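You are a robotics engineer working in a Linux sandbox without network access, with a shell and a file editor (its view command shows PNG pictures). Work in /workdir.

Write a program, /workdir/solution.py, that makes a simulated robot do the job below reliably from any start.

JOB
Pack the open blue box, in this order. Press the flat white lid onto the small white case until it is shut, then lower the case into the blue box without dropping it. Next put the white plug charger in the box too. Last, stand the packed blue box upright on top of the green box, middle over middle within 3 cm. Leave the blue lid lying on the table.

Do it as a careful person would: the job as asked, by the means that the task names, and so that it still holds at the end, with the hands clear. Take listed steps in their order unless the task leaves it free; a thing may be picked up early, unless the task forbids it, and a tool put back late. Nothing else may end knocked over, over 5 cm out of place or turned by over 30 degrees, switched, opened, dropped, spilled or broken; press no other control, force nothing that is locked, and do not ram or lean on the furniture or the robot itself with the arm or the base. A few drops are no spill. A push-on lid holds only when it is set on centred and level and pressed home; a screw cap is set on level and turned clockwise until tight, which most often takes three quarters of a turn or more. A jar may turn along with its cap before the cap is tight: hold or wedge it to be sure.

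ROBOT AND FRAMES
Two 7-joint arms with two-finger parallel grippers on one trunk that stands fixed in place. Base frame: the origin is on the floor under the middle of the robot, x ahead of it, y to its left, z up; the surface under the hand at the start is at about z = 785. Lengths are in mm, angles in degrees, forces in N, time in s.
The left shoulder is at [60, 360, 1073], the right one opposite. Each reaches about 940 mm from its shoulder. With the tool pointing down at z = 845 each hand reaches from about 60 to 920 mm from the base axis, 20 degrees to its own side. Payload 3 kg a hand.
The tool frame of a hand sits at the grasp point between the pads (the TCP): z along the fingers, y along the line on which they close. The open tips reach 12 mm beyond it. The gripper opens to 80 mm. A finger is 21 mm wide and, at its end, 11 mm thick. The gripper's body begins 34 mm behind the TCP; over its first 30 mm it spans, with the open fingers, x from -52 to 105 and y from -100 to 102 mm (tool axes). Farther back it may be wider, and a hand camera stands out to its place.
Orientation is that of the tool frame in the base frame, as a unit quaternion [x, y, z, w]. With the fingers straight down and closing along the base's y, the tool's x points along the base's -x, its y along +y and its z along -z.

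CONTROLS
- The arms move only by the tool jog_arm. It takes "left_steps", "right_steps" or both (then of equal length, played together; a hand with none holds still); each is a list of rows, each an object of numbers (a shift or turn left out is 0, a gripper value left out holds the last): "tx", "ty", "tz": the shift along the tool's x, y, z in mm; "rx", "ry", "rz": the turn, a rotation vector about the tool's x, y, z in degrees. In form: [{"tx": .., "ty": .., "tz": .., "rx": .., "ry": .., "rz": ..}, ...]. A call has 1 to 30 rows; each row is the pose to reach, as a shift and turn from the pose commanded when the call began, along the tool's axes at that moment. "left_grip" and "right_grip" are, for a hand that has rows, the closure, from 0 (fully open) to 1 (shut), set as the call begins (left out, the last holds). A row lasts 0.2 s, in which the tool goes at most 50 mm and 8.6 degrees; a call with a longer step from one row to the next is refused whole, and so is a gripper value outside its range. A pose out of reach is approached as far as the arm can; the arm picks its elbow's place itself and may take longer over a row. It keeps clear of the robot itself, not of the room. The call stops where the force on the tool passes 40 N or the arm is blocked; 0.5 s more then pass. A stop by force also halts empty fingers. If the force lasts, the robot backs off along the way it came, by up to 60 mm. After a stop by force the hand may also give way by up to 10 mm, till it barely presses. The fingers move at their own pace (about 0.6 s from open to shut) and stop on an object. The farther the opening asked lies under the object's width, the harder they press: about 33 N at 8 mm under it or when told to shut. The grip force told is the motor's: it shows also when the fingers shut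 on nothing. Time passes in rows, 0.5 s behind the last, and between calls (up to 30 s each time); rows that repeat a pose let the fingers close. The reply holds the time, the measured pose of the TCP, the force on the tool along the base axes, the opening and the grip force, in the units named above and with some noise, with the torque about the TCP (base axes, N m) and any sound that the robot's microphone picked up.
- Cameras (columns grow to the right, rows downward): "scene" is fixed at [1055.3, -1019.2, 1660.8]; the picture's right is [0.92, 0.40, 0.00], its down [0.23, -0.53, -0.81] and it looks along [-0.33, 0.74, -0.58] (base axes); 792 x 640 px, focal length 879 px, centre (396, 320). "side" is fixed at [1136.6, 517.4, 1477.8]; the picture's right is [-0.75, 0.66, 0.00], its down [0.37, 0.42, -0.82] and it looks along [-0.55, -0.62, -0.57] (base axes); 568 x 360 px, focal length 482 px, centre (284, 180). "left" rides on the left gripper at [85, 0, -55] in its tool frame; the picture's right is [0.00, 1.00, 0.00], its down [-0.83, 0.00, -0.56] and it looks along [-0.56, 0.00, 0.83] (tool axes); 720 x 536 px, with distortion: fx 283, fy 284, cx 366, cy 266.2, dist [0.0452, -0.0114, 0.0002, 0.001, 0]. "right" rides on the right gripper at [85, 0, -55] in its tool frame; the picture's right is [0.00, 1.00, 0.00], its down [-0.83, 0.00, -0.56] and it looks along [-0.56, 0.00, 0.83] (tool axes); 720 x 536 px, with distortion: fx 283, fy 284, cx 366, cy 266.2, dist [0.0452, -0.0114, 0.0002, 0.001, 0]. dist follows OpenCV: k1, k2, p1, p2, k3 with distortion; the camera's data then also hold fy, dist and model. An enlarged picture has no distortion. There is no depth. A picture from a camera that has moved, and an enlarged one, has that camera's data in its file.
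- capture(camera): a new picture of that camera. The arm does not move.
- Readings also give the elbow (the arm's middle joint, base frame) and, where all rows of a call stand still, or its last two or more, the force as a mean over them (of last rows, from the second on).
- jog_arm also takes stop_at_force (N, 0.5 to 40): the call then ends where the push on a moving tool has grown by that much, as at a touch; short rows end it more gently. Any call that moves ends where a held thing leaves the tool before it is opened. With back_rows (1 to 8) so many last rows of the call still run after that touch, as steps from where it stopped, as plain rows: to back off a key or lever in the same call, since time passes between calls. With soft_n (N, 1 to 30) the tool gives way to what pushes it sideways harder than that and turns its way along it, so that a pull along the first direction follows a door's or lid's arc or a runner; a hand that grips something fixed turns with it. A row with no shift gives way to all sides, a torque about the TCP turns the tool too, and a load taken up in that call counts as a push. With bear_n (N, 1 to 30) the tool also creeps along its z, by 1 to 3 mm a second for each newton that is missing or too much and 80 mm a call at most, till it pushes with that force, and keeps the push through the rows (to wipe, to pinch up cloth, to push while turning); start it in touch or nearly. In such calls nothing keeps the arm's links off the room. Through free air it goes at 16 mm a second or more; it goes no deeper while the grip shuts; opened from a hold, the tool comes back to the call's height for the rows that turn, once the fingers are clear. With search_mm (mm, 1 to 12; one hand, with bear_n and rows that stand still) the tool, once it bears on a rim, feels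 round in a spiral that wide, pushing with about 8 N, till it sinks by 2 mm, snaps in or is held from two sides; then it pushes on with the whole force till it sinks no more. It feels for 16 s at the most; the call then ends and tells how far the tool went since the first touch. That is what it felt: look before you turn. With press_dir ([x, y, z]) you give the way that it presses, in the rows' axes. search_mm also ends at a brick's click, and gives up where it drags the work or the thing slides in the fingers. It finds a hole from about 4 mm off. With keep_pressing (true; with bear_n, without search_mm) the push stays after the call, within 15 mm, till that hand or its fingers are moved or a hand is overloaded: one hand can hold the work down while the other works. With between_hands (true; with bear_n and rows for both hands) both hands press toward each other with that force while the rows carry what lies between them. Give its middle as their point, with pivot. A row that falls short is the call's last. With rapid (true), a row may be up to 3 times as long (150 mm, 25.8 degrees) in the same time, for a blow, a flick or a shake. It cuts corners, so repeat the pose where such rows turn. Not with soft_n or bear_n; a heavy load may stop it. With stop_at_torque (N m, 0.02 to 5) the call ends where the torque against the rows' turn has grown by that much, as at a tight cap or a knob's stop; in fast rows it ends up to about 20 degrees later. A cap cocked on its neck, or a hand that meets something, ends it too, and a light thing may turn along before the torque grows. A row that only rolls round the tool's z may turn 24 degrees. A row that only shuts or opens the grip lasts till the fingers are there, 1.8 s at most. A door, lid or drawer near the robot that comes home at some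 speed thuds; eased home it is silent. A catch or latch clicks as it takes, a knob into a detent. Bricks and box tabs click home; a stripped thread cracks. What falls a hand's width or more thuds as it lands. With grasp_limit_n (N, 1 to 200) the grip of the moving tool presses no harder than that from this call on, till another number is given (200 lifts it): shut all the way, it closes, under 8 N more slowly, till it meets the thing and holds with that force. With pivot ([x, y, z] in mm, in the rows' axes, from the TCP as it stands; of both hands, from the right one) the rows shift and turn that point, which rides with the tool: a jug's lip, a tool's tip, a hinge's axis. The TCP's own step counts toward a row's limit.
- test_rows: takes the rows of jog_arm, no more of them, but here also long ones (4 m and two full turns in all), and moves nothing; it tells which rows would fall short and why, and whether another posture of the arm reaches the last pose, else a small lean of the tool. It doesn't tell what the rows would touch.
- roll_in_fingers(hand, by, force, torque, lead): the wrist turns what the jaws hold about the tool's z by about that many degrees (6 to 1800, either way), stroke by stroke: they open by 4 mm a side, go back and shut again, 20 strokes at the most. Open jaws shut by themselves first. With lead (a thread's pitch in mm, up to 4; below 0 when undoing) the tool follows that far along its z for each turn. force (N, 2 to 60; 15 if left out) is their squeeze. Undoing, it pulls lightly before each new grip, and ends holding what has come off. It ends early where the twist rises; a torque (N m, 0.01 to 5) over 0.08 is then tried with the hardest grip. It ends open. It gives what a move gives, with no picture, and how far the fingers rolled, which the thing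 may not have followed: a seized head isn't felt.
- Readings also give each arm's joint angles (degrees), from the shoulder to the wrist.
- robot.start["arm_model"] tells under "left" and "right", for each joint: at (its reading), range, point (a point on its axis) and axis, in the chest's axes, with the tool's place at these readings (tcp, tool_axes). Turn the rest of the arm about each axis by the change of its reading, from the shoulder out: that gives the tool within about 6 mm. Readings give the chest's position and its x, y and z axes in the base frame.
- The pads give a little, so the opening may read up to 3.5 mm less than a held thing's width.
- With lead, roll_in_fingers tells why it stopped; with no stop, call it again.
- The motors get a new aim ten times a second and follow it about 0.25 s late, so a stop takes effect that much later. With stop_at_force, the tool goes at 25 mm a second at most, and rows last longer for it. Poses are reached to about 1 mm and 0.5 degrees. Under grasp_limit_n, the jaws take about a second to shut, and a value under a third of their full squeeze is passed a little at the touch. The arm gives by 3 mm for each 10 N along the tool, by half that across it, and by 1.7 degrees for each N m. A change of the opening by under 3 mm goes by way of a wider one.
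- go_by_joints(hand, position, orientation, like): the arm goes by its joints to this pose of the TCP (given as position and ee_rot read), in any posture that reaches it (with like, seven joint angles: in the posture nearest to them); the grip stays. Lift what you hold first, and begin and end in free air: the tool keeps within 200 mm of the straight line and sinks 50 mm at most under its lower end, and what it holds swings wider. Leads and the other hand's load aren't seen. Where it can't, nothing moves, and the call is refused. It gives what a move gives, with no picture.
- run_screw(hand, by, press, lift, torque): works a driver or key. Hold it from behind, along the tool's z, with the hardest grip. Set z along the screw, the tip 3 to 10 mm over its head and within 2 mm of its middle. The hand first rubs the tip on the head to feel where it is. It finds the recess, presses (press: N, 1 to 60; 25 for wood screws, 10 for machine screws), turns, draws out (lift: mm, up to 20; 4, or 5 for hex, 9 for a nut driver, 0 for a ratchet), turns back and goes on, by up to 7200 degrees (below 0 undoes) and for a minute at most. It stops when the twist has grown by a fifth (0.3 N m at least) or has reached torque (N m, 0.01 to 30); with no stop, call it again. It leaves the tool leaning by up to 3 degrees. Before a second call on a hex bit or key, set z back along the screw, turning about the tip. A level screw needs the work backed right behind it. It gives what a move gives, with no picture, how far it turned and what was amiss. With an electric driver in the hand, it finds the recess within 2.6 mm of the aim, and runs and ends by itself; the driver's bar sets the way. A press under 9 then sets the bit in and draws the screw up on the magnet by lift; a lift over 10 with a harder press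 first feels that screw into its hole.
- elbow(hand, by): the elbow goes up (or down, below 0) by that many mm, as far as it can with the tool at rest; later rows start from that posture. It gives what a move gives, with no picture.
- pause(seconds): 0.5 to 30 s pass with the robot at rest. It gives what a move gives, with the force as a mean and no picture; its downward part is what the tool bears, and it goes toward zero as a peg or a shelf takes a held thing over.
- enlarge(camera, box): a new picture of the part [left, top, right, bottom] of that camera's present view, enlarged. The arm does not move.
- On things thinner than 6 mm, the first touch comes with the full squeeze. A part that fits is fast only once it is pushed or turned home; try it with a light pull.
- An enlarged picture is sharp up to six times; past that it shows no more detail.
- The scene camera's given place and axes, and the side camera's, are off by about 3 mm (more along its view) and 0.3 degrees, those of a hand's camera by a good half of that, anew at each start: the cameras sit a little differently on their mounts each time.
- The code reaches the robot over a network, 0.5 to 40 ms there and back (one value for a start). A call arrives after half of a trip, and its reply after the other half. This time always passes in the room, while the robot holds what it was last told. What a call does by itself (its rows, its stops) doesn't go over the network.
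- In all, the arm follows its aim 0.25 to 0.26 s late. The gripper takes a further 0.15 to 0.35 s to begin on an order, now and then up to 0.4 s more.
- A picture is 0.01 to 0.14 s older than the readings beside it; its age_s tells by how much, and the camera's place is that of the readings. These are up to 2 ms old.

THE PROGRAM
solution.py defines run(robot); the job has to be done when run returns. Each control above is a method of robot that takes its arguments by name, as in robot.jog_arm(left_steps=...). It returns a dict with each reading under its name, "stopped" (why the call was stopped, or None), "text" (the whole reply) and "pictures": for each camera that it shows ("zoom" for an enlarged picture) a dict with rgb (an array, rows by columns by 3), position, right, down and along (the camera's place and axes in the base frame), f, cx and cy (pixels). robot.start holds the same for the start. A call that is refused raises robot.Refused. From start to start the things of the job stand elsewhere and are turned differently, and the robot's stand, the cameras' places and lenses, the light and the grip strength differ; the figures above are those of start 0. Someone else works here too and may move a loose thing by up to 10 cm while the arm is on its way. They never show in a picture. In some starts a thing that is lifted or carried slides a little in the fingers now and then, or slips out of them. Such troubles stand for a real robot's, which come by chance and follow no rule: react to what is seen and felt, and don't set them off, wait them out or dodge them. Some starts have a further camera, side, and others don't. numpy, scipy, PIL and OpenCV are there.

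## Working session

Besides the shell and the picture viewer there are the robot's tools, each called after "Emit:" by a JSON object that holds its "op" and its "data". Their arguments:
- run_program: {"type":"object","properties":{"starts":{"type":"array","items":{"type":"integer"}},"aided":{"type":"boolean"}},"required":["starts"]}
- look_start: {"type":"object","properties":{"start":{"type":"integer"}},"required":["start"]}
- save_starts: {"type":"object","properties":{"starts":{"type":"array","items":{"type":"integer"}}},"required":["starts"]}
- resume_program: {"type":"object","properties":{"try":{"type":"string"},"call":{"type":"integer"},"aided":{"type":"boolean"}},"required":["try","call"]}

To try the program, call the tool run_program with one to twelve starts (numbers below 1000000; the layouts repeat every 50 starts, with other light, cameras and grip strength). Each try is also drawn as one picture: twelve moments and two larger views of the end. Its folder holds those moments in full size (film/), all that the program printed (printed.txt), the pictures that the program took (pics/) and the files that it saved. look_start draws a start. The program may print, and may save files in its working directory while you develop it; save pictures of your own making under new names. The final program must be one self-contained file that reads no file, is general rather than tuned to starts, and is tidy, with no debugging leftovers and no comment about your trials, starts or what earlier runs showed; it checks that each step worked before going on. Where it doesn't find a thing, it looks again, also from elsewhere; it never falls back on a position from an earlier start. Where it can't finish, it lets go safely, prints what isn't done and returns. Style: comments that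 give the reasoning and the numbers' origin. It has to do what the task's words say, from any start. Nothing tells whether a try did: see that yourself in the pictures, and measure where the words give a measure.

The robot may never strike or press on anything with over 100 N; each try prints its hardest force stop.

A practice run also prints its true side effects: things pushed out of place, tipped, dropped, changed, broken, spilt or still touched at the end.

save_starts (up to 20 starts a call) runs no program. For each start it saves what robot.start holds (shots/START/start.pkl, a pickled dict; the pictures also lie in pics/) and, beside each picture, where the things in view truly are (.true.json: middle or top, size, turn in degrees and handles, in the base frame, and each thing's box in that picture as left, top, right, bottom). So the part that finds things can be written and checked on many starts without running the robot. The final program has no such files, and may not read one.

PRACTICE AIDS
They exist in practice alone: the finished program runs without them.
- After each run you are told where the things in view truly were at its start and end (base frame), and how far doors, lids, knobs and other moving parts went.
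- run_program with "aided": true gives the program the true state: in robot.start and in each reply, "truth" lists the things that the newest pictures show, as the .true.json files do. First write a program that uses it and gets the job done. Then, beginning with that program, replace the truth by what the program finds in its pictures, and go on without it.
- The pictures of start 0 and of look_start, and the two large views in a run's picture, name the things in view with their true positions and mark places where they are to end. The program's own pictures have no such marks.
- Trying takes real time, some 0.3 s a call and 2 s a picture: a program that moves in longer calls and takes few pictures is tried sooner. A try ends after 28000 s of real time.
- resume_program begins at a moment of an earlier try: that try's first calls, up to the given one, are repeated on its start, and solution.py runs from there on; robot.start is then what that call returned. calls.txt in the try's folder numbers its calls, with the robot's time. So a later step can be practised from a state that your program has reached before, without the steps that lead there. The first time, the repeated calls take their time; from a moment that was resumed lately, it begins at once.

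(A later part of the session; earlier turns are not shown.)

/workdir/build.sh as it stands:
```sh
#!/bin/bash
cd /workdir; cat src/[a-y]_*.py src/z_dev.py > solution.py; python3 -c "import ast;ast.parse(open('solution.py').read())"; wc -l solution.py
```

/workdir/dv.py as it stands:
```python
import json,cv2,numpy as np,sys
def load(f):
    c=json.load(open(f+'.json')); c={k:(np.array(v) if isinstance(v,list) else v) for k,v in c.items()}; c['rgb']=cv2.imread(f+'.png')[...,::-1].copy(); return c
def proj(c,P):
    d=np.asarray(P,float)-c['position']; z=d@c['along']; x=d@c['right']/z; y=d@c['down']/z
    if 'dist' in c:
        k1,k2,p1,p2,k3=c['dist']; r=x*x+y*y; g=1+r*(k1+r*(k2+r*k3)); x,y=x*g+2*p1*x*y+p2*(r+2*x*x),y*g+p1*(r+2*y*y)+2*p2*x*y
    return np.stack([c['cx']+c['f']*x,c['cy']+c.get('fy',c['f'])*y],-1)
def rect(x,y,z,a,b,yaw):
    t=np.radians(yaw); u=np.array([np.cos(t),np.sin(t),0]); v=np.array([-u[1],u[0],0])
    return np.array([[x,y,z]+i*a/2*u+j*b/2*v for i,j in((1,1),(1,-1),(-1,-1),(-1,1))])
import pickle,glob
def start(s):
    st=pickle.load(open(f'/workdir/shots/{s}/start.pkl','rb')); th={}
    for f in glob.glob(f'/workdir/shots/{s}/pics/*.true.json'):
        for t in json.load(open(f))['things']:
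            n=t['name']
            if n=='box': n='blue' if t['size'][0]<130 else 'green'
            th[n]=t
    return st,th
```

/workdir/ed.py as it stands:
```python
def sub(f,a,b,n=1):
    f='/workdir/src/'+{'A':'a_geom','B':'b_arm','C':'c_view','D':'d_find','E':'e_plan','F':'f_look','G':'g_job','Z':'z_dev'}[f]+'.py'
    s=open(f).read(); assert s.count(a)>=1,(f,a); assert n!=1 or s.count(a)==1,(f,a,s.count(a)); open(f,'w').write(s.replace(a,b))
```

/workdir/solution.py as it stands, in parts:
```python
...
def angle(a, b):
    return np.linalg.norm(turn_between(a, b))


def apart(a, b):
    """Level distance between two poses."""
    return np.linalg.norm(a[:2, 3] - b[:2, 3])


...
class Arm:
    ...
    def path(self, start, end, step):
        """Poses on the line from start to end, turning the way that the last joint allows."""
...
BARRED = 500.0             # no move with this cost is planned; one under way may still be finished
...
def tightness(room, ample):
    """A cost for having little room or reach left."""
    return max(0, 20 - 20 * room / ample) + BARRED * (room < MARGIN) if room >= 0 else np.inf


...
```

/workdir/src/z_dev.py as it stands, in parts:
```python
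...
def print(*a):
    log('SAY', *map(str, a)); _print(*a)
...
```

View /workdir/runs/030_start19/film.png

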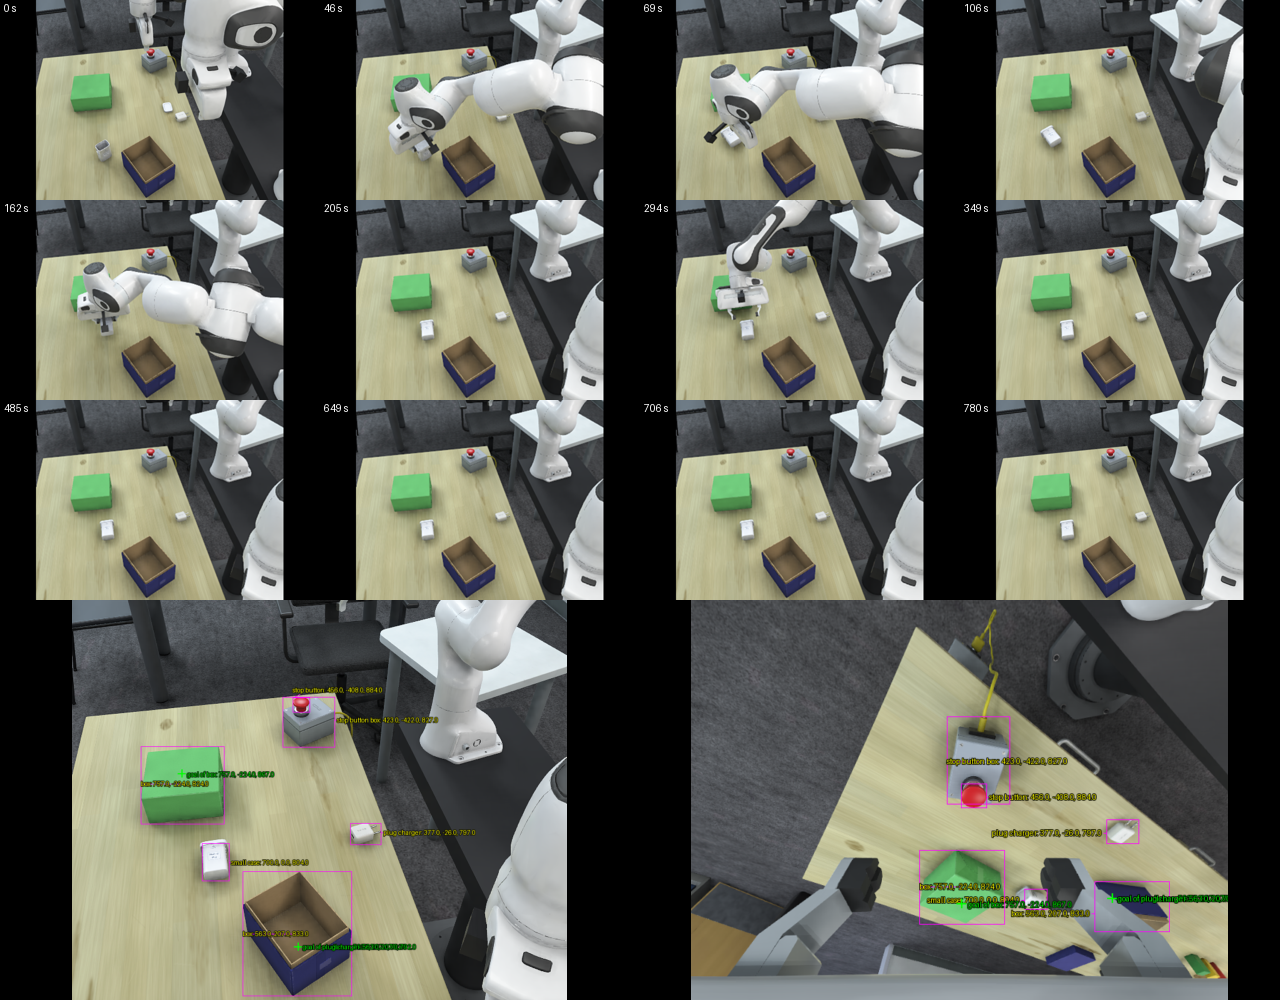

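```bash
cd /workdir && grep -E "stopped in row" runs/030_start19/log.txt | cut -c1-110 | tail -14; python3 - <<'EOF'
import pickle, numpy as np
from scipy.spatial.transform import Rotation as R
J,D=pickle.load(open('runs/030_start19/dump.pkl','rb'))
for j in J:
    if j['s'] and j['n']>75: print(j['n'], j['h'], j['p'], np.round(R.from_quat(j['r']).as_matrix().T,2).tolist(), j['q'])
EOF
sed -n '/INJECT/,+12p' runs/030_start24/log.txt | cut -c1-200; grep -E "^   \.(7[5-9])" runs/030_start24/log.txt | cut -c1-200; cat ld.py t_fall.py
```

```text
   .18 l [716.  109.3 864.7] o57.7 F[-0.4 -0.5  1.2] n11 snap stopped in row 11 (left hand): F; cmd on the row
   .71 l [700.3 -31.4 807.3] o57.9 F[-0.4 -0.2 -0.8] n14  stopped in row 12 (left hand): F; cmd on the row's l
   .82 r [698.3 -32.7 833. ] o79.8 F[ 0.2 -0.7 -0.1] n3  stopped in row 2 (right hand): F; cmd on the row's li
   .107 r [699.9 -32.1 832.6] o79.8 F[ 0.5 -0.3 -0.5] n3  stopped in row 2 (right hand): F; cmd on the row's l
   .132 r [699.7 -32.6 833.4] o79.8 F[ 0.3 -0.2 -0.2] n3  stopped in row 2 (right hand): F; cmd on the row's l
   .157 r [699.6 -33.  832.5] o79.8 F[-0.5  0.1 -0.4] n3  stopped in row 2 (right hand): F; cmd on the row's l
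   .183 r [699.8 -32.4 831.9] o79.8 F[-0.1  0.3 -0.2] n3  stopped in row 2 (right hand): F; cmd on the row's l
   .208 r [700.7 -32.3 831.1] o79.8 F[ 0.9  0.7 -1. ] n3  stopped in row 2 (right hand): F; cmd on the row's l
   .233 r [698.9 -31.8 831.4] o79.8 F[-0.2  0.2  0.2] n3  stopped in row 2 (right hand): F; cmd on the row's l
   .258 r [699.9 -32.5 831.4] o79.8 F[ 0.  -0.2 -0.1] n3  stopped in row 2 (right hand): F; cmd on the row's l
   .285 r [700.6 -32.3 831.5] o79.8 F[-0.7 -0.5 -0.2] n3  stopped in row 3 (right hand): F; cmd on the row's l
   .310 r [697.8 -31.5 830.6] o79.8 F[0.1 0.6 0.6] n3  stopped in row 2 (right hand): F; cmd on the row's line
   .335 r [698.6 -32.4 831.2] o79.8 F[ 1.  -0.1  0.9] n3  stopped in row 2 (right hand): F; cmd on the row's l
   .360 r [699.4 -31.8 830.6] o79.8 F[-0.5  0.7  0.5] n3  stopped in row 2 (right hand): F; cmd on the row's l
82 right [698.3, -32.7, 833.0] [[-0.01, 0.71, 0.71], [1.0, 0.01, 0.0], [-0.01, 0.71, -0.71]] [19.0, 45.0, 1.9, 92.8, 64.4, 46.0, 60.6]
107 right [699.9, -32.1, 832.6] [[-0.0, 0.71, 0.71], [1.0, 0.01, -0.0], [-0.01, 0.71, -0.71]] [18.7, 45.3, 2.3, 92.4, 64.0, 45.9, 61.2]
132 right [699.7, -32.6, 833.4] [[-0.01, 0.71, 0.71], [1.0, 0.01, 0.0], [-0.01, 0.71, -0.71]] [18.7, 45.1, 2.2, 92.4, 64.0, 46.0, 61.0]
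157 right [699.6, -33.0, 832.5] [[-0.01, 0.71, 0.7], [1.0, 0.01, -0.0], [-0.01, 0.7, -0.71]] [18.4, 45.1, 2.6, 92.6, 63.6, 45.6, 61.3]
183 right [699.8, -32.4, 831.9] [[-0.01, 0.71, 0.71], [1.0, 0.01, 0.0], [-0.01, 0.71, -0.71]] [17.8, 45.3, 3.4, 92.4, 63.3, 45.4, 61.1]
208 right [700.7, -32.3, 831.1] [[-0.01, 0.71, 0.7], [1.0, 0.01, 0.0], [-0.0, 0.7, -0.71]] [17.8, 45.4, 3.6, 92.4, 63.0, 44.7, 61.5]
233 right [698.9, -31.8, 831.4] [[-0.01, 0.71, 0.71], [1.0, 0.01, 0.0], [-0.0, 0.71, -0.71]] [17.1, 45.3, 4.4, 92.7, 62.8, 44.7, 61.3]
258 right [699.9, -32.5, 831.4] [[-0.01, 0.71, 0.7], [1.0, 0.01, 0.0], [-0.01, 0.7, -0.71]] [16.9, 45.4, 4.6, 92.5, 62.3, 44.7, 61.6]
285 right [700.6, -32.3, 831.5] [[-0.0, 0.71, 0.7], [1.0, 0.01, -0.0], [-0.01, 0.7, -0.71]] [16.6, 45.5, 5.0, 92.4, 62.0, 44.6, 62.0]
310 right [697.8, -31.5, 830.6] [[-0.01, 0.71, 0.71], [1.0, 0.01, -0.0], [-0.01, 0.71, -0.71]] [15.4, 45.4, 6.6, 92.9, 61.1, 43.8, 61.8]
335 right [698.6, -32.4, 831.2] [[-0.01, 0.71, 0.71], [1.0, 0.01, -0.0], [-0.01, 0.71, -0.71]] [14.5, 45.4, 7.5, 92.9, 60.2, 43.6, 62.3]
360 right [699.4, -31.8, 830.6] [[-0.01, 0.71, 0.7], [1.0, 0.01, -0.0], [-0.01, 0.7, -0.71]] [13.7, 45.6, 8.6, 92.8, 59.4, 42.9, 62.7]
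29 67s SAY INJECT ry -1 (706.0 105.9 785.7 y-180.0 t0) 
   .30 r [705.8 105.7 914.4] o40.4 F[ 0.7  1.2 -0.8] n2   {'case': ([703.0, 106.0, 874.0], -1.0, 0), ' lid': ([703.0, 106.0, 909.0], 180.0, 0)}
   .31 r [705.6 105.5 916. ] o40.4 F[ 0.  -0.8  0.1] n6   {'case': ([733.0, 106.0, 886.0], -1.0, 45), ' lid': ([708.0, 106.0, 911.0], 179.0, 45)}
   .32 r [705.4 106.1 915.3] o79.7 F[ 0.6  0.7 -0.3] n4   {'case': ([685.0, 94.0, 812.0], -68.0, 85)}
   .33 r [705.1 105.4 915. ] o79.7 F[ 0.1  0.5 -0.8] n6   {'case': ([685.0, 94.0, 812.0], -68.0, 85)}
   .34 r [705.2 105.4 915.5] o0.0 F[1.  0.4 0.5] n4   {'case': ([685.0, 94.0, 812.0], -68.0, 85)}
35 76s after shut case TRUE(685 94 781 y-68 t85)
   .36 r [705.3 105.4 915.5] o0.0 F[-0.3  0.  -0.6] n1   {'case': ([685.0, 94.0, 812.0], -68.0, 85)}
36 76s SAY Setback: the shut case slipped out of the fingers 
   .37 r [ 376.5 -478.8 1118.9] o0.0 F[0.2 0.7 0.2] n16   {}
43 80s identified shut case (681.4 96.8 785.0 y-177.0 t0) None 0.39 TRUE(685 94 781 y-68 t85)
45 80s identified shut case (609.1 -420.0 785.0 y-82.5 t0) None 0.49 TRUE(685 94 781 y-68 t85)
47 80s identified shut case (665.3 102.1 785.0 y7.5 t0) None 0.45 TRUE(685 94 781 y-68 t85)
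   .75 l [ 381.5  481.9 1120.5] o67.4 F[-0.1  0.7  0. ] n11   {}
   .76 r [ 377.6 -479.4 1120.1] o62.8 F[0.8 0.5 0.3] n5   {}
   .77 r [703.3 107.6 918.9] o62.8 F[0.3 0.8 1.8] n16   {'case': ([685.0, 94.0, 812.0], -68.0, 85)}
   .79 r [702.7 108.3 948.8] o62.8 F[-0.4 -0.7 -0.6] n2   {}
   .772 l [ 379.2  479.6 1120.5] o67.4 F[0.1 0.6 0.1] n9   {}
   .773 r [ 650.4 -298.9 1079.4] o62.8 F[ 0.6  1.  -0.2] n9   {}
import sys,pickle,glob,json,os
exec(''.join(open(f).read() for f in sorted(glob.glob('/workdir/src/[a-y]_*.py'))))
import dv
cv2.setNumThreads(1)
np.set_printoptions(precision=1,suppress=True,linewidth=200)
def zooms(pattern):
    for r in sorted(glob.glob('/workdir/runs/'+pattern)):
        if not os.path.exists(r+'/dump.pkl'): continue
        J,D=pickle.load(open(r+'/dump.pkl','rb')); fs=sorted(glob.glob(r+'/pics/*_zoom.png'))
        for d,f in zip(D,fs):
            d['file']=f; d['view']=lambda d=d,f=f: View(dv.load(f[:-4]),d['wood'],d['hiders']); yield d
def tpose(d):
    t=d['true']; x,y,_=t['centre']; yaw=t['yaw']
    if d['name']=='charger': x-=9*np.cos(np.radians(yaw)); y-=9*np.sin(np.radians(yaw))
    return frame((x,y,t['foot_top_z'][0]),yaw+90*(d['name']=='box'))
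exec(open('ld.py').read())
for s in (25,24,26,32):
  c=0
  for d in zooms('029_start%d'%s):
    if 'case' in d['name'] and d['true'] and d['true']['tilt']>60 and apart(d['guess'],frame(d['true']['centre']))<60:
        v=d['view'](); g=d['guess']; c+=1
        print(s,d['n'],d['name'],d['cam'],d['true']['centre'],' '.join('%s %.2f (%.0f %.0f %.0f)'%(k[-4:],e,p[0,3],p[1,3],heading(p[:,0])) for k in ('shut case',*FALLS) for p,e in [standing(k,g,v)]))
        if c>(6 if s==25 else 1): break
```

```bash
cd /workdir && cat > /tmp/e3.py <<'EOF'
import sys; sys.path.insert(0, '/workdir')
from ed import sub
sub('E', '''    failures = sum(apart(tool, pose) < 12 and angle(tool, pose) < 12 for pose in arm.failed)
    return cost + tightness(room, 12) + crossing / 10 + 100 * failures
''', '''    # The far cameras may place a thing 20 mm off.  What has failed three times is barred.
    failures = sum(apart(tool, pose) < 20 and angle(tool, pose) < 12 for pose in arm.failed)
    return cost + tightness(room, 12) + crossing / 10 + BARRED * failures / 3
''')
EOF
python3 /tmp/e3.py && ./build.sh && cat src/z_topple.txt >> solution.py
```

```text
1540 solution.py
```

Emit:
{"op": "run_program", "data": {"starts": [19,2,9,14,22,35,30,37], "aided": true}}

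```text
start 19: the program ran to its end; ended at 324 s after 175 calls; force stops 0; side effects: none; picture: runs/031_start19/film.png
truly, at the start (base frame, mm): small case middle [716.0, 110.0, 820.0], turned -151.0 degrees; box middle [564.0, 206.0, 833.0], turned 25.0 degrees; plug charger middle [377.0, -26.0, 797.0], turned -169.0 degrees; box middle [757.0, -223.0, 824.0], turned -3.0 degrees; small case lid middle [430.0, -97.0, 790.0], turned -90.0 degrees; stop button middle [456.0, -408.0, 884.0], slid to 0.0 (shut 0.0, open 6.0); stop button box middle [423.0, -422.0, 827.0], turned -156.0 degrees
truly, at the end (base frame, mm): small case middle [759.0, -258.0, 903.0], turned -92.0 degrees; box middle [760.0, -223.0, 912.0], turned -1.0 degrees; plug charger middle [761.0, -194.0, 880.0], turned -91.0 degrees; box middle [757.0, -223.0, 824.0], turned -3.0 degrees; stop button middle [456.0, -408.0, 884.0], slid to 0.0 (shut 0.0, open 6.0); stop button box middle [423.0, -422.0, 827.0], turned -156.0 degrees; curled paper middle [670.0, 439.0, 803.0]
truly, parts that move: stop button slides from 0 (shut) to 6 (open) mm: 0 at the start, 0 to 0 on the way, 0 at the end; right table drawer slides from 0 (shut) to 340 (open) mm: 0 at the start, 0 to 0 on the way, 0 at the end; middle table drawer slides from 0 (shut) to 340 (open) mm: 0 at the start, 0 to 0 on the way, 0 at the end
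INJECT rx -1 (718.5 114.8 784.8 y29.3 t0)
Setback: the shut case slipped out of the fingers
Setback: the fingers met something on their way to the case on its back
Done.

start 2: the program ran to its end; ended at 281 s after 162 calls; force stops 0; side effects: none; picture: runs/031_start2/film.png
truly, at the start (base frame, mm): small case middle [682.0, 26.0, 820.0], turned -119.0 degrees; box middle [795.0, -392.0, 833.0], turned 88.0 degrees; plug charger middle [675.0, -96.0, 797.0], turned -107.0 degrees; box middle [419.0, -183.0, 824.0], turned 5.0 degrees; curled paper middle [580.0, -489.0, 803.0]; box lid middle [320.0, -533.0, 798.0], turned 90.0 degrees
truly, at the end (base frame, mm): small case middle [454.0, -171.0, 903.0], turned -172.0 degrees; box middle [420.0, -176.0, 912.0], turned 98.0 degrees; plug charger middle [392.0, -181.0, 880.0], turned -173.0 degrees; box middle [419.0, -183.0, 824.0], turned 5.0 degrees; box lid middle [320.0, -533.0, 798.0], turned 90.0 degrees; small case lid middle [454.0, -171.0, 938.0], turned 8.0 degrees; curled paper middle [580.0, -489.0, 803.0]; turntable switch middle [545.0, -765.0, 835.0], turned to -9.0 degrees (shut -9.0, open 9.0)
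truly, parts that move: turntable switch turns from -9 (shut) to 9 (open) degrees: -9 at the start, -9 to -9 on the way, -9 at the end; stop button slides from 0 (shut) to 6 (open) mm: 0 at the start, 0 to 0 on the way, 0 at the end; middle table drawer slides from 0 (shut) to 340 (open) mm: 0 at the start, 0 to 0 on the way, 0 at the end
INJECT rx 1 (683.4 24.8 785.2 y-119.7 t0)
Setback: the shut case slipped out of the fingers
Done.

start 9: the program ran to its end; ended at 304 s after 163 calls; force stops 0; side effects: none; picture: runs/031_start9/film.png
truly, at the start (base frame, mm): small case middle [636.0, -41.0, 820.0], turned -54.0 degrees; box middle [663.0, -355.0, 833.0], turned 123.0 degrees; plug charger middle [864.0, -159.0, 797.0], turned -64.0 degrees; box middle [536.0, 106.0, 824.0], turned 168.0 degrees; stop button middle [794.0, 308.0, 884.0], slid to 0.0 (shut 0.0, open 6.0); box lid middle [378.0, -400.0, 798.0], turned 90.0 degrees; stop button box middle [827.0, 322.0, 827.0], turned 24.0 degrees; small case lid middle [878.0, 150.0, 790.0], turned 90.0 degrees; curled paper middle [580.0, -539.0, 803.0]
truly, at the end (base frame, mm): small case middle [541.0, 141.0, 903.0], turned -102.0 degrees; box middle [533.0, 106.0, 912.0], turned 168.0 degrees; plug charger middle [527.0, 79.0, 880.0], turned -102.0 degrees; box middle [536.0, 106.0, 824.0], turned 168.0 degrees; box lid middle [378.0, -400.0, 798.0], turned 90.0 degrees; curled paper middle [580.0, -539.0, 803.0]; small case lid middle [541.0, 141.0, 938.0], turned 78.0 degrees
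truly, parts that move: stop button slides from 0 (shut) to 6 (open) mm: 0 at the start, 0 to 0 on the way, 0 at the end; right table drawer slides from 0 (shut) to 340 (open) mm: 0 at the start, 0 to 0 on the way, 0 at the end; middle table drawer slides from 0 (shut) to 340 (open) mm: 0 at the start, 0 to 0 on the way, 0 at the end; turntable switch turns from -9 (shut) to 9 (open) degrees: -9 at the start, -9 to -9 on the way, -9 at the end
INJECT ry -1 (639.6 -42.0 785.5 y-233.7 t0)
Setback: the shut case slipped out of the fingers
Setback: the shut case is not where it was
Done.

start 14: the program ran to its end; ended at 605 s after 398 calls; force stops 0; side effects: none; picture: runs/031_start14/film.png
truly, at the start (base frame, mm): small case middle [900.0, -8.0, 820.0], turned 98.0 degrees; box middle [716.0, -94.0, 833.0], turned 66.0 degrees; plug charger middle [782.0, -345.0, 797.0], turned -83.0 degrees; box middle [410.0, 122.0, 824.0], turned -125.0 degrees; stop button middle [844.0, 308.0, 884.0], slid to 0.0 (shut 0.0, open 6.0); box lid middle [370.0, -465.0, 798.0], turned 90.0 degrees
truly, at the end (base frame, mm): small case middle [381.0, -120.0, 820.0], turned 148.0 degrees; box middle [655.0, -117.0, 833.0], turned 60.0 degrees; plug charger middle [782.0, -345.0, 797.0], turned -83.0 degrees; box middle [410.0, 122.0, 824.0], turned -125.0 degrees; box lid middle [370.0, -465.0, 798.0], turned 90.0 degrees; curled paper middle [630.0, -539.0, 803.0]
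truly, parts that move: stop button slides from 0 (shut) to 6 (open) mm: 0 at the start, 0 to 0 on the way, 0 at the end; right table drawer slides from 0 (shut) to 340 (open) mm: 0 at the start, 0 to 0 on the way, 0 at the end
Setback: the left arm fell short
Setback: the left arm fell short
Setback: the left arm fell short
Setback: the left arm fell short
Setback: the left arm fell short
Setback: the left arm fell short
Setback: the left arm fell short
Setback: the left arm fell short
Setback: the left arm fell short
Setback: the left arm fell short
Setback: the left arm fell short
Setback: the left arm fell short
Setback: the left arm fell short
Not done: press the lid onto the case; lower the case into the blue box; put the charger in the blue box; stand the blue box on the green box

start 22: the program ran to its end; ended at 196 s after 117 calls; force stops 0; side effects: none; picture: runs/031_start22/film.png
truly, at the start (base frame, mm): small case middle [774.0, 181.0, 820.0], turned -67.0 degrees; box middle [467.0, -219.0, 833.0], turned 131.0 degrees; plug charger middle [803.0, -223.0, 797.0], turned 154.0 degrees; box middle [387.0, 29.0, 824.0], turned 116.0 degrees; curled paper middle [580.0, -489.0, 803.0]; box lid middle [320.0, -485.0, 798.0], turned 90.0 degrees; stop button middle [794.0, 358.0, 884.0], slid to 0.0 (shut 0.0, open 6.0)
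truly, at the end (base frame, mm): small case middle [402.0, -3.0, 903.0], turned -64.0 degrees; box middle [388.0, 27.0, 912.0], turned -154.0 degrees; plug charger middle [373.0, 55.0, 880.0], turned -64.0 degrees; box middle [387.0, 29.0, 824.0], turned 116.0 degrees; box lid middle [320.0, -485.0, 798.0], turned 90.0 degrees; curled paper middle [580.0, -489.0, 803.0]; turntable switch middle [545.0, -765.0, 835.0], turned to -9.0 degrees (shut -9.0, open 9.0)
truly, parts that move: stop button slides from 0 (shut) to 6 (open) mm: 0 at the start, 0 to 0 on the way, 0 at the end; turntable switch turns from -9 (shut) to 9 (open) degrees: -9 at the start, -9 to -9 on the way, -9 at the end; right table drawer slides from 0 (shut) to 340 (open) mm: 0 at the start, 0 to 0 on the way, 0 at the end; middle table drawer slides from 0 (shut) to 340 (open) mm: 0 at the start, 0 to 0 on the way, 0 at the end
INJECT rx 1 (618.1 122.4 785.2 y-90.6 t0)
Setback: the shut case slipped out of the fingers
Done.

start 35: the program ran to its end; ended at 279 s after 148 calls; force stops 0; side effects: none; picture: runs/031_start35/film.png
truly, at the start (base frame, mm): small case middle [686.0, 32.0, 820.0], turned -172.0 degrees; box middle [796.0, -294.0, 833.0], turned -141.0 degrees; plug charger middle [832.0, 50.0, 797.0], turned -158.0 degrees; box middle [370.0, -30.0, 824.0], turned -116.0 degrees; box lid middle [320.0, -402.0, 798.0], turned 90.0 degrees; stop button middle [794.0, 358.0, 884.0], slid to 0.0 (shut 0.0, open 6.0); curled paper middle [580.0, -489.0, 803.0]; small case lid middle [820.0, 148.0, 790.0], turned 90.0 degrees; stop button box middle [827.0, 373.0, 827.0], turned 24.0 degrees
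truly, at the end (base frame, mm): small case middle [405.0, -44.0, 903.0], turned 155.0 degrees; box middle [372.0, -29.0, 912.0], turned -115.0 degrees; plug charger middle [345.0, -18.0, 880.0], turned 155.0 degrees; box middle [370.0, -30.0, 824.0], turned -116.0 degrees; box lid middle [320.0, -402.0, 798.0], turned 90.0 degrees; curled paper middle [580.0, -489.0, 803.0]; turntable switch middle [546.0, -765.0, 835.0], turned to -9.0 degrees (shut -9.0, open 9.0)
truly, parts that move: stop button slides from 0 (shut) to 6 (open) mm: 0 at the start, 0 to 0 on the way, 0 at the end; turntable switch turns from -9 (shut) to 9 (open) degrees: -9 at the start, -9 to -9 on the way, -9 at the end; turntable platter turns from 0 (shut) to 360 (open) degrees: -0 at the start, -0 to -0 on the way, -0 at the end; right table drawer slides from 0 (shut) to 340 (open) mm: 0 at the start, 0 to 0 on the way, 0 at the end; middle table drawer slides from 0 (shut) to 340 (open) mm: 0 at the start, 0 to 0 on the way, 0 at the end
INJECT rx 1 (686.7 31.2 785.2 y7.6 t0)
Setback: the shut case slipped out of the fingers
Done.

start 30: the program ran to its end; ended at 260 s after 150 calls; force stops 0; side effects: none; picture: runs/031_start30/film.png
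truly, at the start (base frame, mm): small case middle [772.0, -326.0, 820.0], turned -34.0 degrees; box middle [537.0, -353.0, 833.0], turned -55.0 degrees; plug charger middle [788.0, -230.0, 797.0], turned 7.0 degrees; box middle [426.0, 139.0, 824.0], turned 74.0 degrees; stop button middle [794.0, 308.0, 884.0], slid to 0.0 (shut 0.0, open 6.0); box lid middle [320.0, -543.0, 798.0], turned 90.0 degrees; curled paper middle [580.0, -539.0, 803.0]; small case lid middle [820.0, 7.0, 790.0], turned 90.0 degrees; stop button box middle [827.0, 323.0, 827.0], turned 24.0 degrees
truly, at the end (base frame, mm): small case middle [418.0, 106.0, 903.0], turned 75.0 degrees; box middle [426.0, 140.0, 912.0], turned -15.0 degrees; plug charger middle [434.0, 169.0, 880.0], turned 75.0 degrees; box middle [426.0, 139.0, 824.0], turned 74.0 degrees; box lid middle [320.0, -543.0, 798.0], turned 90.0 degrees; curled paper middle [580.0, -539.0, 803.0]; small case lid middle [418.0, 106.0, 938.0], turned -105.0 degrees
truly, parts that move: stop button slides from 0 (shut) to 6 (open) mm: 0 at the start, 0 to 0 on the way, 0 at the end; right table drawer slides from 0 (shut) to 340 (open) mm: 0 at the start, 0 to 0 on the way, 0 at the end; middle table drawer slides from 0 (shut) to 340 (open) mm: 0 at the start, 0 to 0 on the way, 0 at the end
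INJECT rx 1 (771.1 -324.4 784.5 y-33.8 t0)
Setback: the shut case slipped out of the fingers
Done.

start 37: the program ran to its end; ended at 264 s after 142 calls; force stops 0; side effects: none; picture: runs/031_start37/film.png
truly, at the start (base frame, mm): small case middle [879.0, 152.0, 820.0], turned 3.0 degrees; box middle [599.0, -270.0, 833.0], turned -127.0 degrees; plug charger middle [810.0, -136.0, 797.0], turned -39.0 degrees; box middle [473.0, 2.0, 824.0], turned 58.0 degrees; curled paper middle [580.0, -489.0, 803.0]; stop button middle [794.0, 358.0, 884.0], slid to 0.0 (shut 0.0, open 6.0); box lid middle [320.0, -311.0, 798.0], turned 90.0 degrees; stop button box middle [827.0, 373.0, 827.0], turned 24.0 degrees; small case lid middle [820.0, 239.0, 790.0], turned 90.0 degrees
truly, at the end (base frame, mm): small case middle [445.0, 22.0, 903.0], turned 147.0 degrees; box middle [474.0, 2.0, 912.0], turned -123.0 degrees; plug charger middle [500.0, -15.0, 880.0], turned -33.0 degrees; box middle [473.0, 2.0, 824.0], turned 58.0 degrees; box lid middle [320.0, -311.0, 798.0], turned 90.0 degrees; curled paper middle [580.0, -489.0, 803.0]; turntable switch middle [546.0, -765.0, 835.0], turned to -9.0 degrees (shut -9.0, open 9.0)
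truly, parts that move: stop button slides from 0 (shut) to 6 (open) mm: 0 at the start, 0 to 0 on the way, 0 at the end; turntable switch turns from -9 (shut) to 9 (open) degrees: -9 at the start, -9 to -9 on the way, -9 at the end; right table drawer slides from 0 (shut) to 340 (open) mm: 0 at the start, 0 to 0 on the way, 0 at the end; turntable platter turns from 0 (shut) to 360 (open) degrees: -0 at the start, -0 to -0 on the way, -0 at the end; middle table drawer slides from 0 (shut) to 340 (open) mm: 0 at the start, 0 to 0 on the way, 0 at the end
INJECT rx -1 (699.2 -3.3 785.4 y30.0 t0)
Setback: the shut case slipped out of the fingers
Done.
```

```bash
cd /workdir && grep -v '^   \.' runs/031_start14/log.txt | head -50 | cut -c1-200; echo; grep -B14 -A14 -m1 "fell short" runs/031_start14/log.txt | cut -c1-150
```

```text
1 0s identified case (898.5 -11.4 785.0 y-261.0 t0) (891.9 -13.1 785.0 y-265.1 t0) 0.91 TRUE(900 -8 785 y98 t0)
2 0s identified lid (868.5 81.3 785.0 y-268.5 t0) (869.3 80.2 785.0 y-270.0 t0) 0.64 
3 0s identified charger (779.1 -338.2 785.0 y-260.2 t0) (778.1 -334.3 785.0 y-83.1 t0) 0.97 TRUE(781 -336 785 y-83 t0)
3 0s survey missing [] [('green box', 1.37), ('box', 2.02), ('case', 0.97), ('lid', 1.39), ('charger', 1.45)] 
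9 39s measure lid left (868.8 86.5 785.0 y90.0 t0) True 1.00 0.41 TRUE(870 85 785 y90 t0)
12 44s closed lid left (862.0 86.8 801.5 y-180.0 t40) 57.00 cost 149 TRUE(870 87 785 y90 t0)
15 51s lowered lid (619.6 112.4 828.7 y-89.9 t40) [-0.4 -0.1  0.6] False TRUE(619 120 812 y-180 t1)
16 54s lowered lid (620.5 113.0 801.8 y-89.9 t40) [ 0.5  0.5 -1.3] True TRUE(620 121 785 y-180 t1)
19 57s measure lid left (619.3 121.2 785.0 y-179.7 t0) True 1.00 -0.37 TRUE(620 121 785 y-180 t0)
27 71s measure case right (901.8 -7.2 785.0 y-261.8 t0) True 0.86 6.68 TRUE(900 -8 785 y98 t0)
27 71s replan case right (892.8 -22.7 919.8 y-168.6 t41) 80.20 cost 187 TRUE(900 -8 785 y98 t0)
31 85s measure box right (721.4 -95.4 785.0 y-24.1 t0) True 0.97 6.68 TRUE(716 -94 785 y156 t0)
34 90s closed box right (745.6 -42.3 863.3 y-204.0 t0) 5.30 cost 35 TRUE(717 -93 785 y156 t0)
38 96s lowered box (689.8 -69.3 863.7 y-210.0 t0) [0.8 0.5 1. ] True TRUE(656 -117 785 y150 t0)
41 98s measure box right (660.6 -119.4 785.0 y-29.8 t0) True 0.96 6.68 TRUE(655 -117 785 y150 t0)
48 116s measure case left (898.9 -6.1 785.0 y-261.7 t0) True 1.00 1.52 TRUE(900 -8 785 y98 t0)
51 121s closed case left (894.6 3.3 859.8 y-179.4 t51) 48.50 cost 230 TRUE(901 3 785 y96 t0)
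55 129s SAY Setback: the left arm fell short 
60 131s survey missing [] [('green box', 1.1), ('box', 1.19), ('lid', 0.83), ('charger', 0.69)] 
63 137s lowered case (376.6 -123.9 859.4 y-127.5 t51) [-0.1  0.2  0.1] True TRUE(381 -120 785 y148 t0)
66 140s measure case left (380.0 -119.5 785.0 y-211.6 t0) True 1.00 0.52 TRUE(381 -120 785 y148 t0)
71 144s survey missing [] [('green box', 1.64), ('box', 0.74), ('case', 1.17), ('lid', 1.1), ('charger', 0.69)] 
75 154s measure lid left (618.7 121.7 785.0 y-179.7 t0) True 1.00 0.28 TRUE(620 121 785 y-180 t0)
78 159s closed lid left (617.7 122.2 799.2 y-179.7 t0) 40.30 cost 23 TRUE(620 122 785 y-180 t0)
81 164s measure case left (380.2 -118.3 785.0 y-211.5 t0) True 0.87 0.58 TRUE(381 -120 785 y148 t0)
82 164s in hand lid left (368.0 -110.3 906.4 y-211.7 t1) True 0.97 [-1.1 -1.1  1. ] 0.97 TRUE(370 -113 907 y148 t0)
84 166s SAY Setback: the left arm fell short 
89 168s survey missing [] [('green box', 0.84), ('box', 0.71), ('case', 0.69), ('charger', 0.69)] 
91 175s lowered lid (661.4 80.1 825.5 y-179.8 t1) [0.5 1.3 0.3] False TRUE(663 80 811 y-180 t1)
92 178s lowered lid (661.0 78.1 799.9 y-180.2 t1) [ 0.1 -0.7 -0.3] True TRUE(663 78 785 y180 t1)
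95 181s measure lid left (662.3 80.2 785.0 y-180.2 t0) True 1.00 -0.18 TRUE(663 78 785 y180 t0)
101 186s survey missing [] [('green box', 1.65), ('box', 0.81), ('case', 1.13), ('lid', 0.66), ('charger', 0.7)] 
105 196s measure lid left (662.4 77.9 785.0 y-180.4 t0) True 1.00 0.95 TRUE(663 78 785 y180 t0)
108 201s closed lid left (662.1 78.0 798.7 y-90.2 t0) 57.70 cost 16 TRUE(662 78 785 y180 t0)
111 206s SAY Setback: the left arm fell short 
116 208s survey missing [] [('green box', 0.66), ('box', 0.69), ('case', 0.72), ('charger', 0.69)] 
118 215s lowered lid (659.7 79.4 823.2 y-90.2 t0) [-0.3 -0.6 -1. ] False TRUE(660 80 809 y180 t0)
119 218s lowered lid (660.1 80.5 799.0 y-90.2 t0) [ 0.1  0.5 -0.2] True TRUE(660 81 785 y180 t0)
122 221s measure lid left (659.6 81.7 785.0 y-180.2 t0) True 1.00 -0.18 TRUE(660 81 785 y180 t0)
128 225s survey missing [] [('green box', 1.63), ('box', 0.7), ('case', 1.13), ('lid', 1.11), ('charger', 0.69)] 
132 234s measure lid left (660.1 81.5 785.0 y-180.3 t0) True 1.00 0.67 TRUE(660 81 785 y180 t0)
135 238s closed lid left (660.3 80.9 799.8 y-90.2 t0) 57.70 cost 16 TRUE(660 81 785 y180 t0)
138 244s SAY Setback: the left arm fell short 
143 245s survey missing [] [('green box', 0.65), ('box', 0.68), ('case', 0.73), ('charger', 0.67)] 
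145 253s lowered lid (660.6 80.4 823.6 y-90.2 t0) [ 0.6  0.4 -0.6] False TRUE(661 80 809 y180 t0)
146 256s lowered lid (660.1 79.3 799.9 y-90.2 t0) [ 0.1 -0.7  0.7] True TRUE(660 79 785 y180 t0)
149 259s measure lid left (660.3 80.3 785.0 y-180.3 t0) True 1.00 0.10 TRUE(660 79 785 y180 t0)
155 263s survey missing [] [('green box', 1.63), ('box', 0.71), ('case', 1.15), ('lid', 1.11), ('charger', 0.69)] 
159 271s measure lid left (659.8 79.3 785.0 y-180.3 t0) True 1.00 0.73 TRUE(660 79 785 y180 t0)
162 276s closed lid left (660.7 80.5 799.3 y-90.3 t0) 57.60 cost 16 TRUE(661 78 785 y180 t0)

   .43 l [ 380.4  480.9 1120.9] o80.2 F[ 0.1 -0.4  0.3] n5   {}
   .44 l [830.8  69.  992.2] o80.2 F[ 0.5 -0.5  0.5] n20   {}
   .45 l [898.2   5.7 971.8] o80.2 F[ 0.3  0.6 -0.7] n3   {}
   .46 l [896.1   0.2 968.8] o80.2 F[ 0.   0.7 -0.4] n1   {}
   .47 l [897.7  -0.1 919.1] o80.2 F[ 0.   0.7 -0.5] n4   {'case': ([900.0, -8.0, 820.0], 98.0, 0)}
48 116s measure case left (898.9 -6.1 785.0 y-261.7 t0) True 1.00 1.52 TRUE(900 -8 785 y98 t0)
   .49 l [894.8   2.2 899.8] o80.2 F[-0.5  0.  -0.4] n1   {'case': ([900.0, -8.0, 820.0], 98.0, 0)}
   .50 l [894.5   2.8 859.6] o80.2 F[ 0.8 -0.4 -1. ] n3   {'case': ([900.0, -8.0, 820.0], 98.0, 0)}
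   .51 l [894.6   3.3 859.8] o48.5 F[ 0.2 -0.4  0.7] n5   {'case': ([901.0, 3.0, 821.0], 96.0, 0)}
51 121s closed case left (894.6 3.3 859.8 y-179.4 t51) 48.50 cost 230 TRUE(901 3 785 y96 t0)
   .52 l [893.3   3.3 981.6] o48.5 F[ 0.2 -0.4  0.3] n5   {'case': ([899.0, 2.0, 943.0], 97.0, 0)}
   .53 l [ 417.  -149.1  977.3] o48.5 F[-0.4 -0.3  0.6] n20   {'case': ([419.0, -144.0, 938.0], 171.0, 0)}
   .54 l [ 417.3 -149.1  977.1] o48.5 F[ 0.8 -0.4  0.3] n2   {'case': ([420.0, -144.0, 938.0], 171.0, 0)}
   .55 l [ 417.4 -149.1  977.2] o48.5 F[ 0.7  0.1 -0.6] n2   {'case': ([420.0, -144.0, 938.0], 171.0, 0)}
55 129s SAY Setback: the left arm fell short 
   .56 l [ 417.3 -149.1  977.2] o48.5 F[ 0.5  1.  -0.6] n5   {'case': ([420.0, -144.0, 938.0], 171.0, 0)}
60 131s survey missing [] [('green box', 1.1), ('box', 1.19), ('lid', 0.83), ('charger', 0.69)] 
   .61 l [ 375.2 -125.9  901.4] o48.5 F[-0.4  1.   0.2] n4   {'case': ([380.0, -122.0, 862.0], 148.0, 0)}
   .62 l [ 376.7 -125.   885.5] o48.5 F[-0.1  0.6 -0.4] n2   {'case': ([381.0, -121.0, 847.0], 148.0, 0)}
   .63 l [ 376.6 -123.9  859.4] o48.5 F[ 0.2 -0.3  0.5] n14  stopped in row 11 (left hand): F; cmd on the row's line, as far along as the tool got {'c
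63 137s lowered case (376.6 -123.9 859.4 y-127.5 t51) [-0.1  0.2  0.1] True TRUE(381 -120 785 y148 t0)
   .64 l [ 376.6 -123.8  859.4] o58.4 F[ 0.   0.7 -0.2] n5   {'case': ([381.0, -120.0, 820.0], 148.0, 0)}
   .65 l [ 375.7 -124.1  917.8] o58.4 F[-0.6  0.4 -0.5] n2   {'case': ([381.0, -120.0, 820.0], 148.0, 0)}
66 140s measure case left (380.0 -119.5 785.0 y-211.6 t0) True 1.00 0.52 TRUE(381 -120 785 y148 t0)
   .67 l [ 382.8  478.7 1120.4] o58.4 F[-0.6 -1.7  0.5] n17   {}
71 144s survey missing [] [('green box', 1.64), ('box', 0.74), ('case', 1.17), ('lid', 1.1), ('charger', 0.69)] 
   .72 l [ 382.6  478.9 1120.5] o63.5 F[ 0.1 -0.9  0.2] n5   {}
   .73 l [618.8 120.5 906.2] o63.5 F[ 0.4 -0.9  0. ] n19   {}
   .74 l [617.7 121.8 859.2] o63.5 F[ 0.3  0.6 -0.5] n4   {' lid': ([620.0, 121.0, 790.0], -180.0, 0)}
```

View /workdir/runs/031_start14/film.png

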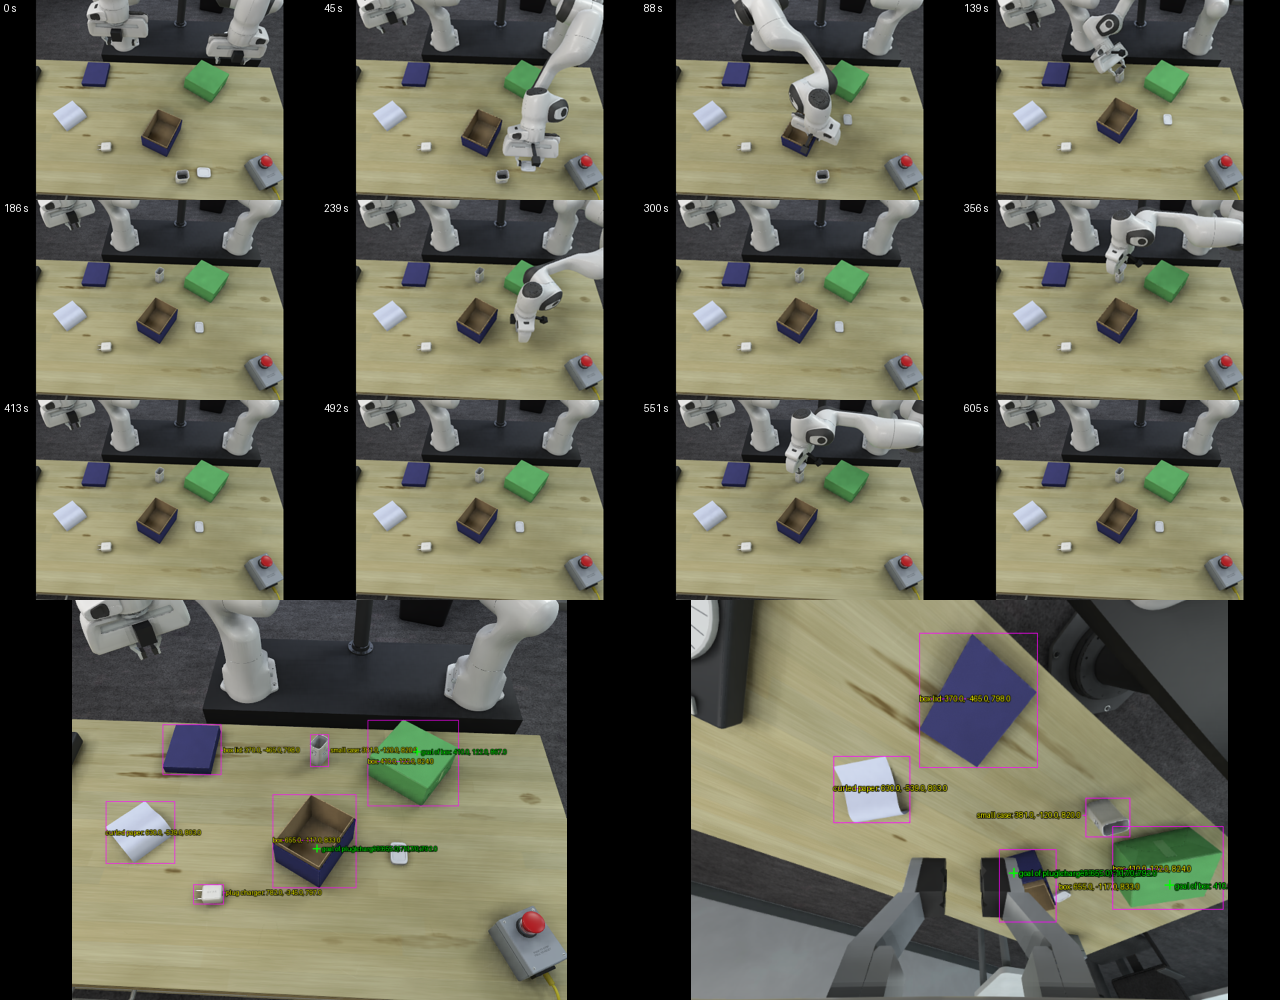

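```bash
cd /workdir && python3 - <<'EOF'
import pickle, numpy as np
from scipy.spatial.transform import Rotation as R
J,D=pickle.load(open('runs/031_start14/dump.pkl','rb'))
for j in J:
    if j['n'] in (52,53,54,55,61,63,79,80,83,84,109,110,111,136,137,138): print(j['n'], j['h'], j['p'], np.round(R.from_quat(j['r']).as_matrix().T,2).tolist(), j['q'], j['e'], j['s'])
EOF
grep -E "^ *(53|54|55|83|84|110|111)\b" runs/031_start14/calls.txt | cut -c1-600; head -5 runs/031_start14/calls.txt | cut -c1-300; python3 - <<'EOF'
import pickle
s=pickle.load(open('/workdir/shots/0/start.pkl','rb')) if __import__('os').path.exists('/workdir/shots/0/start.pkl') else None
print([ (j['range']) for j in s['arm_model']['left']['joints']] if s else None)
EOF
```

```text
52 left [893.3, 3.3, 981.6] [[0.64, 0.09, 0.77], [0.01, -0.99, 0.11], [0.77, -0.06, -0.63]] [20.9, 61.1, 3.8, 53.1, -46.7, 22.4, -118.3] [355.0, 238.9, 1153.6] None
53 left [417.0, -149.1, 977.3] [[0.09, 0.63, 0.77], [0.96, -0.26, 0.11], [0.27, 0.73, -0.63]] [90.2, 47.3, -35.4, 74.9, -13.9, 97.2, -43.4] [105.5, 84.0, 1239.6] None
54 left [417.3, -149.1, 977.1] [[0.09, 0.63, 0.77], [0.96, -0.26, 0.11], [0.27, 0.73, -0.63]] [90.1, 47.3, -35.4, 74.9, -13.9, 97.1, -43.4] [105.5, 84.0, 1239.6] None
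55 left [417.4, -149.1, 977.2] [[0.09, 0.63, 0.77], [0.96, -0.26, 0.11], [0.27, 0.73, -0.63]] [90.1, 47.3, -35.4, 74.9, -13.9, 97.1, -43.4] [105.5, 84.0, 1239.6] None
61 left [375.2, -125.9, 901.4] [[0.32, 0.56, 0.77], [0.79, -0.61, 0.11], [0.53, 0.57, -0.63]] [100.7, 37.4, -35.5, 104.7, -26.2, 69.3, -42.6] [61.7, 109.7, 1283.7] None
63 left [376.6, -123.9, 859.4] [[0.32, 0.56, 0.77], [0.79, -0.6, 0.11], [0.53, 0.57, -0.63]] [100.0, 42.1, -35.0, 104.5, -24.3, 65.7, -41.4] [62.8, 93.8, 1262.3] stopped in row 11 (left hand): the force on the tool changed by as much as was asked; the commanded pose now lies on the row's line, as far along as the tool got
79 left [618.3, 121.8, 903.5] [[1.0, 0.01, 0.0], [0.01, -1.0, 0.0], [0.0, 0.0, -1.0]] [137.3, -69.3, -97.5, 109.1, -72.5, 76.6, -116.7] [335.7, 503.8, 1172.0] None
80 left [368.4, -111.9, 921.6] [[0.85, -0.53, -0.0], [-0.53, -0.85, -0.0], [0.0, 0.0, -1.0]] [164.0, -68.9, -92.6, 117.8, -72.2, 78.4, -112.3] [364.7, 362.7, 1182.7] None
83 left [370.4, -111.8, 918.1] [[0.85, -0.53, -0.0], [-0.53, -0.85, -0.0], [0.0, 0.0, -1.0]] [163.9, -72.1, -91.7, 117.5, -74.7, 80.6, -111.8] [376.9, 365.0, 1169.5] None
84 left [372.1, -112.3, 914.2] [[0.85, -0.52, 0.0], [-0.52, -0.85, 0.0], [-0.0, -0.0, -1.0]] [163.8, -73.5, -91.6, 117.5, -76.0, 81.0, -111.3] [375.9, 366.5, 1162.6] None
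109 left [662.7, 78.2, 908.5] [[0.0, 1.0, -0.0], [1.0, -0.0, 0.0], [-0.0, -0.0, -1.0]] [150.8, -62.4, -107.3, 95.7, -62.7, 71.8, -32.4] [355.8, 433.9, 1197.5] None
110 left [400.1, -111.3, 920.2] [[0.48, 0.88, -0.0], [0.88, -0.48, 0.0], [0.0, -0.0, -1.0]] [163.6, -75.4, -90.7, 114.1, -76.9, 83.3, -21.9] [378.5, 368.0, 1152.2] None
111 left [399.1, -110.8, 919.6] [[0.48, 0.88, -0.0], [0.88, -0.48, 0.0], [0.0, -0.0, -1.0]] [163.5, -75.3, -90.7, 114.3, -76.9, 83.2, -21.7] [378.0, 367.1, 1152.3] None
136 left [659.7, 82.0, 895.5] [[0.0, 1.0, 0.0], [1.0, -0.0, 0.0], [0.0, -0.0, -1.0]] [147.4, -76.9, -96.4, 95.9, -77.6, 82.5, -28.4] [366.1, 455.9, 1133.8] None
137 left [396.7, -112.2, 919.6] [[0.48, 0.88, -0.0], [0.88, -0.48, -0.0], [-0.0, -0.0, -1.0]] [163.8, -75.6, -90.6, 114.4, -76.9, 83.5, -21.4] [375.1, 366.4, 1152.7] None
138 left [395.5, -111.8, 919.2] [[0.48, 0.88, -0.0], [0.88, -0.48, -0.0], [-0.0, -0.0, -1.0]] [163.8, -75.5, -90.6, 114.5, -76.9, 83.4, -21.3] [375.1, 366.4, 1152.7] None
53 127.7 s jog_arm
54 128.3 s jog_arm
55 129.1 s jog_arm
83 165.3 s jog_arm
84 166.0 s jog_arm
110 205.6 s jog_arm
111 206.3 s jog_arm
1 8.4 s enlarge
2 12.2 s enlarge
3 16.6 s enlarge
4 27.9 s jog_arm
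5 29.4 s jog_armTraceback (most recent call last):
  File "<stdin>", line 3, in <module>
KeyError: 'joints'
```

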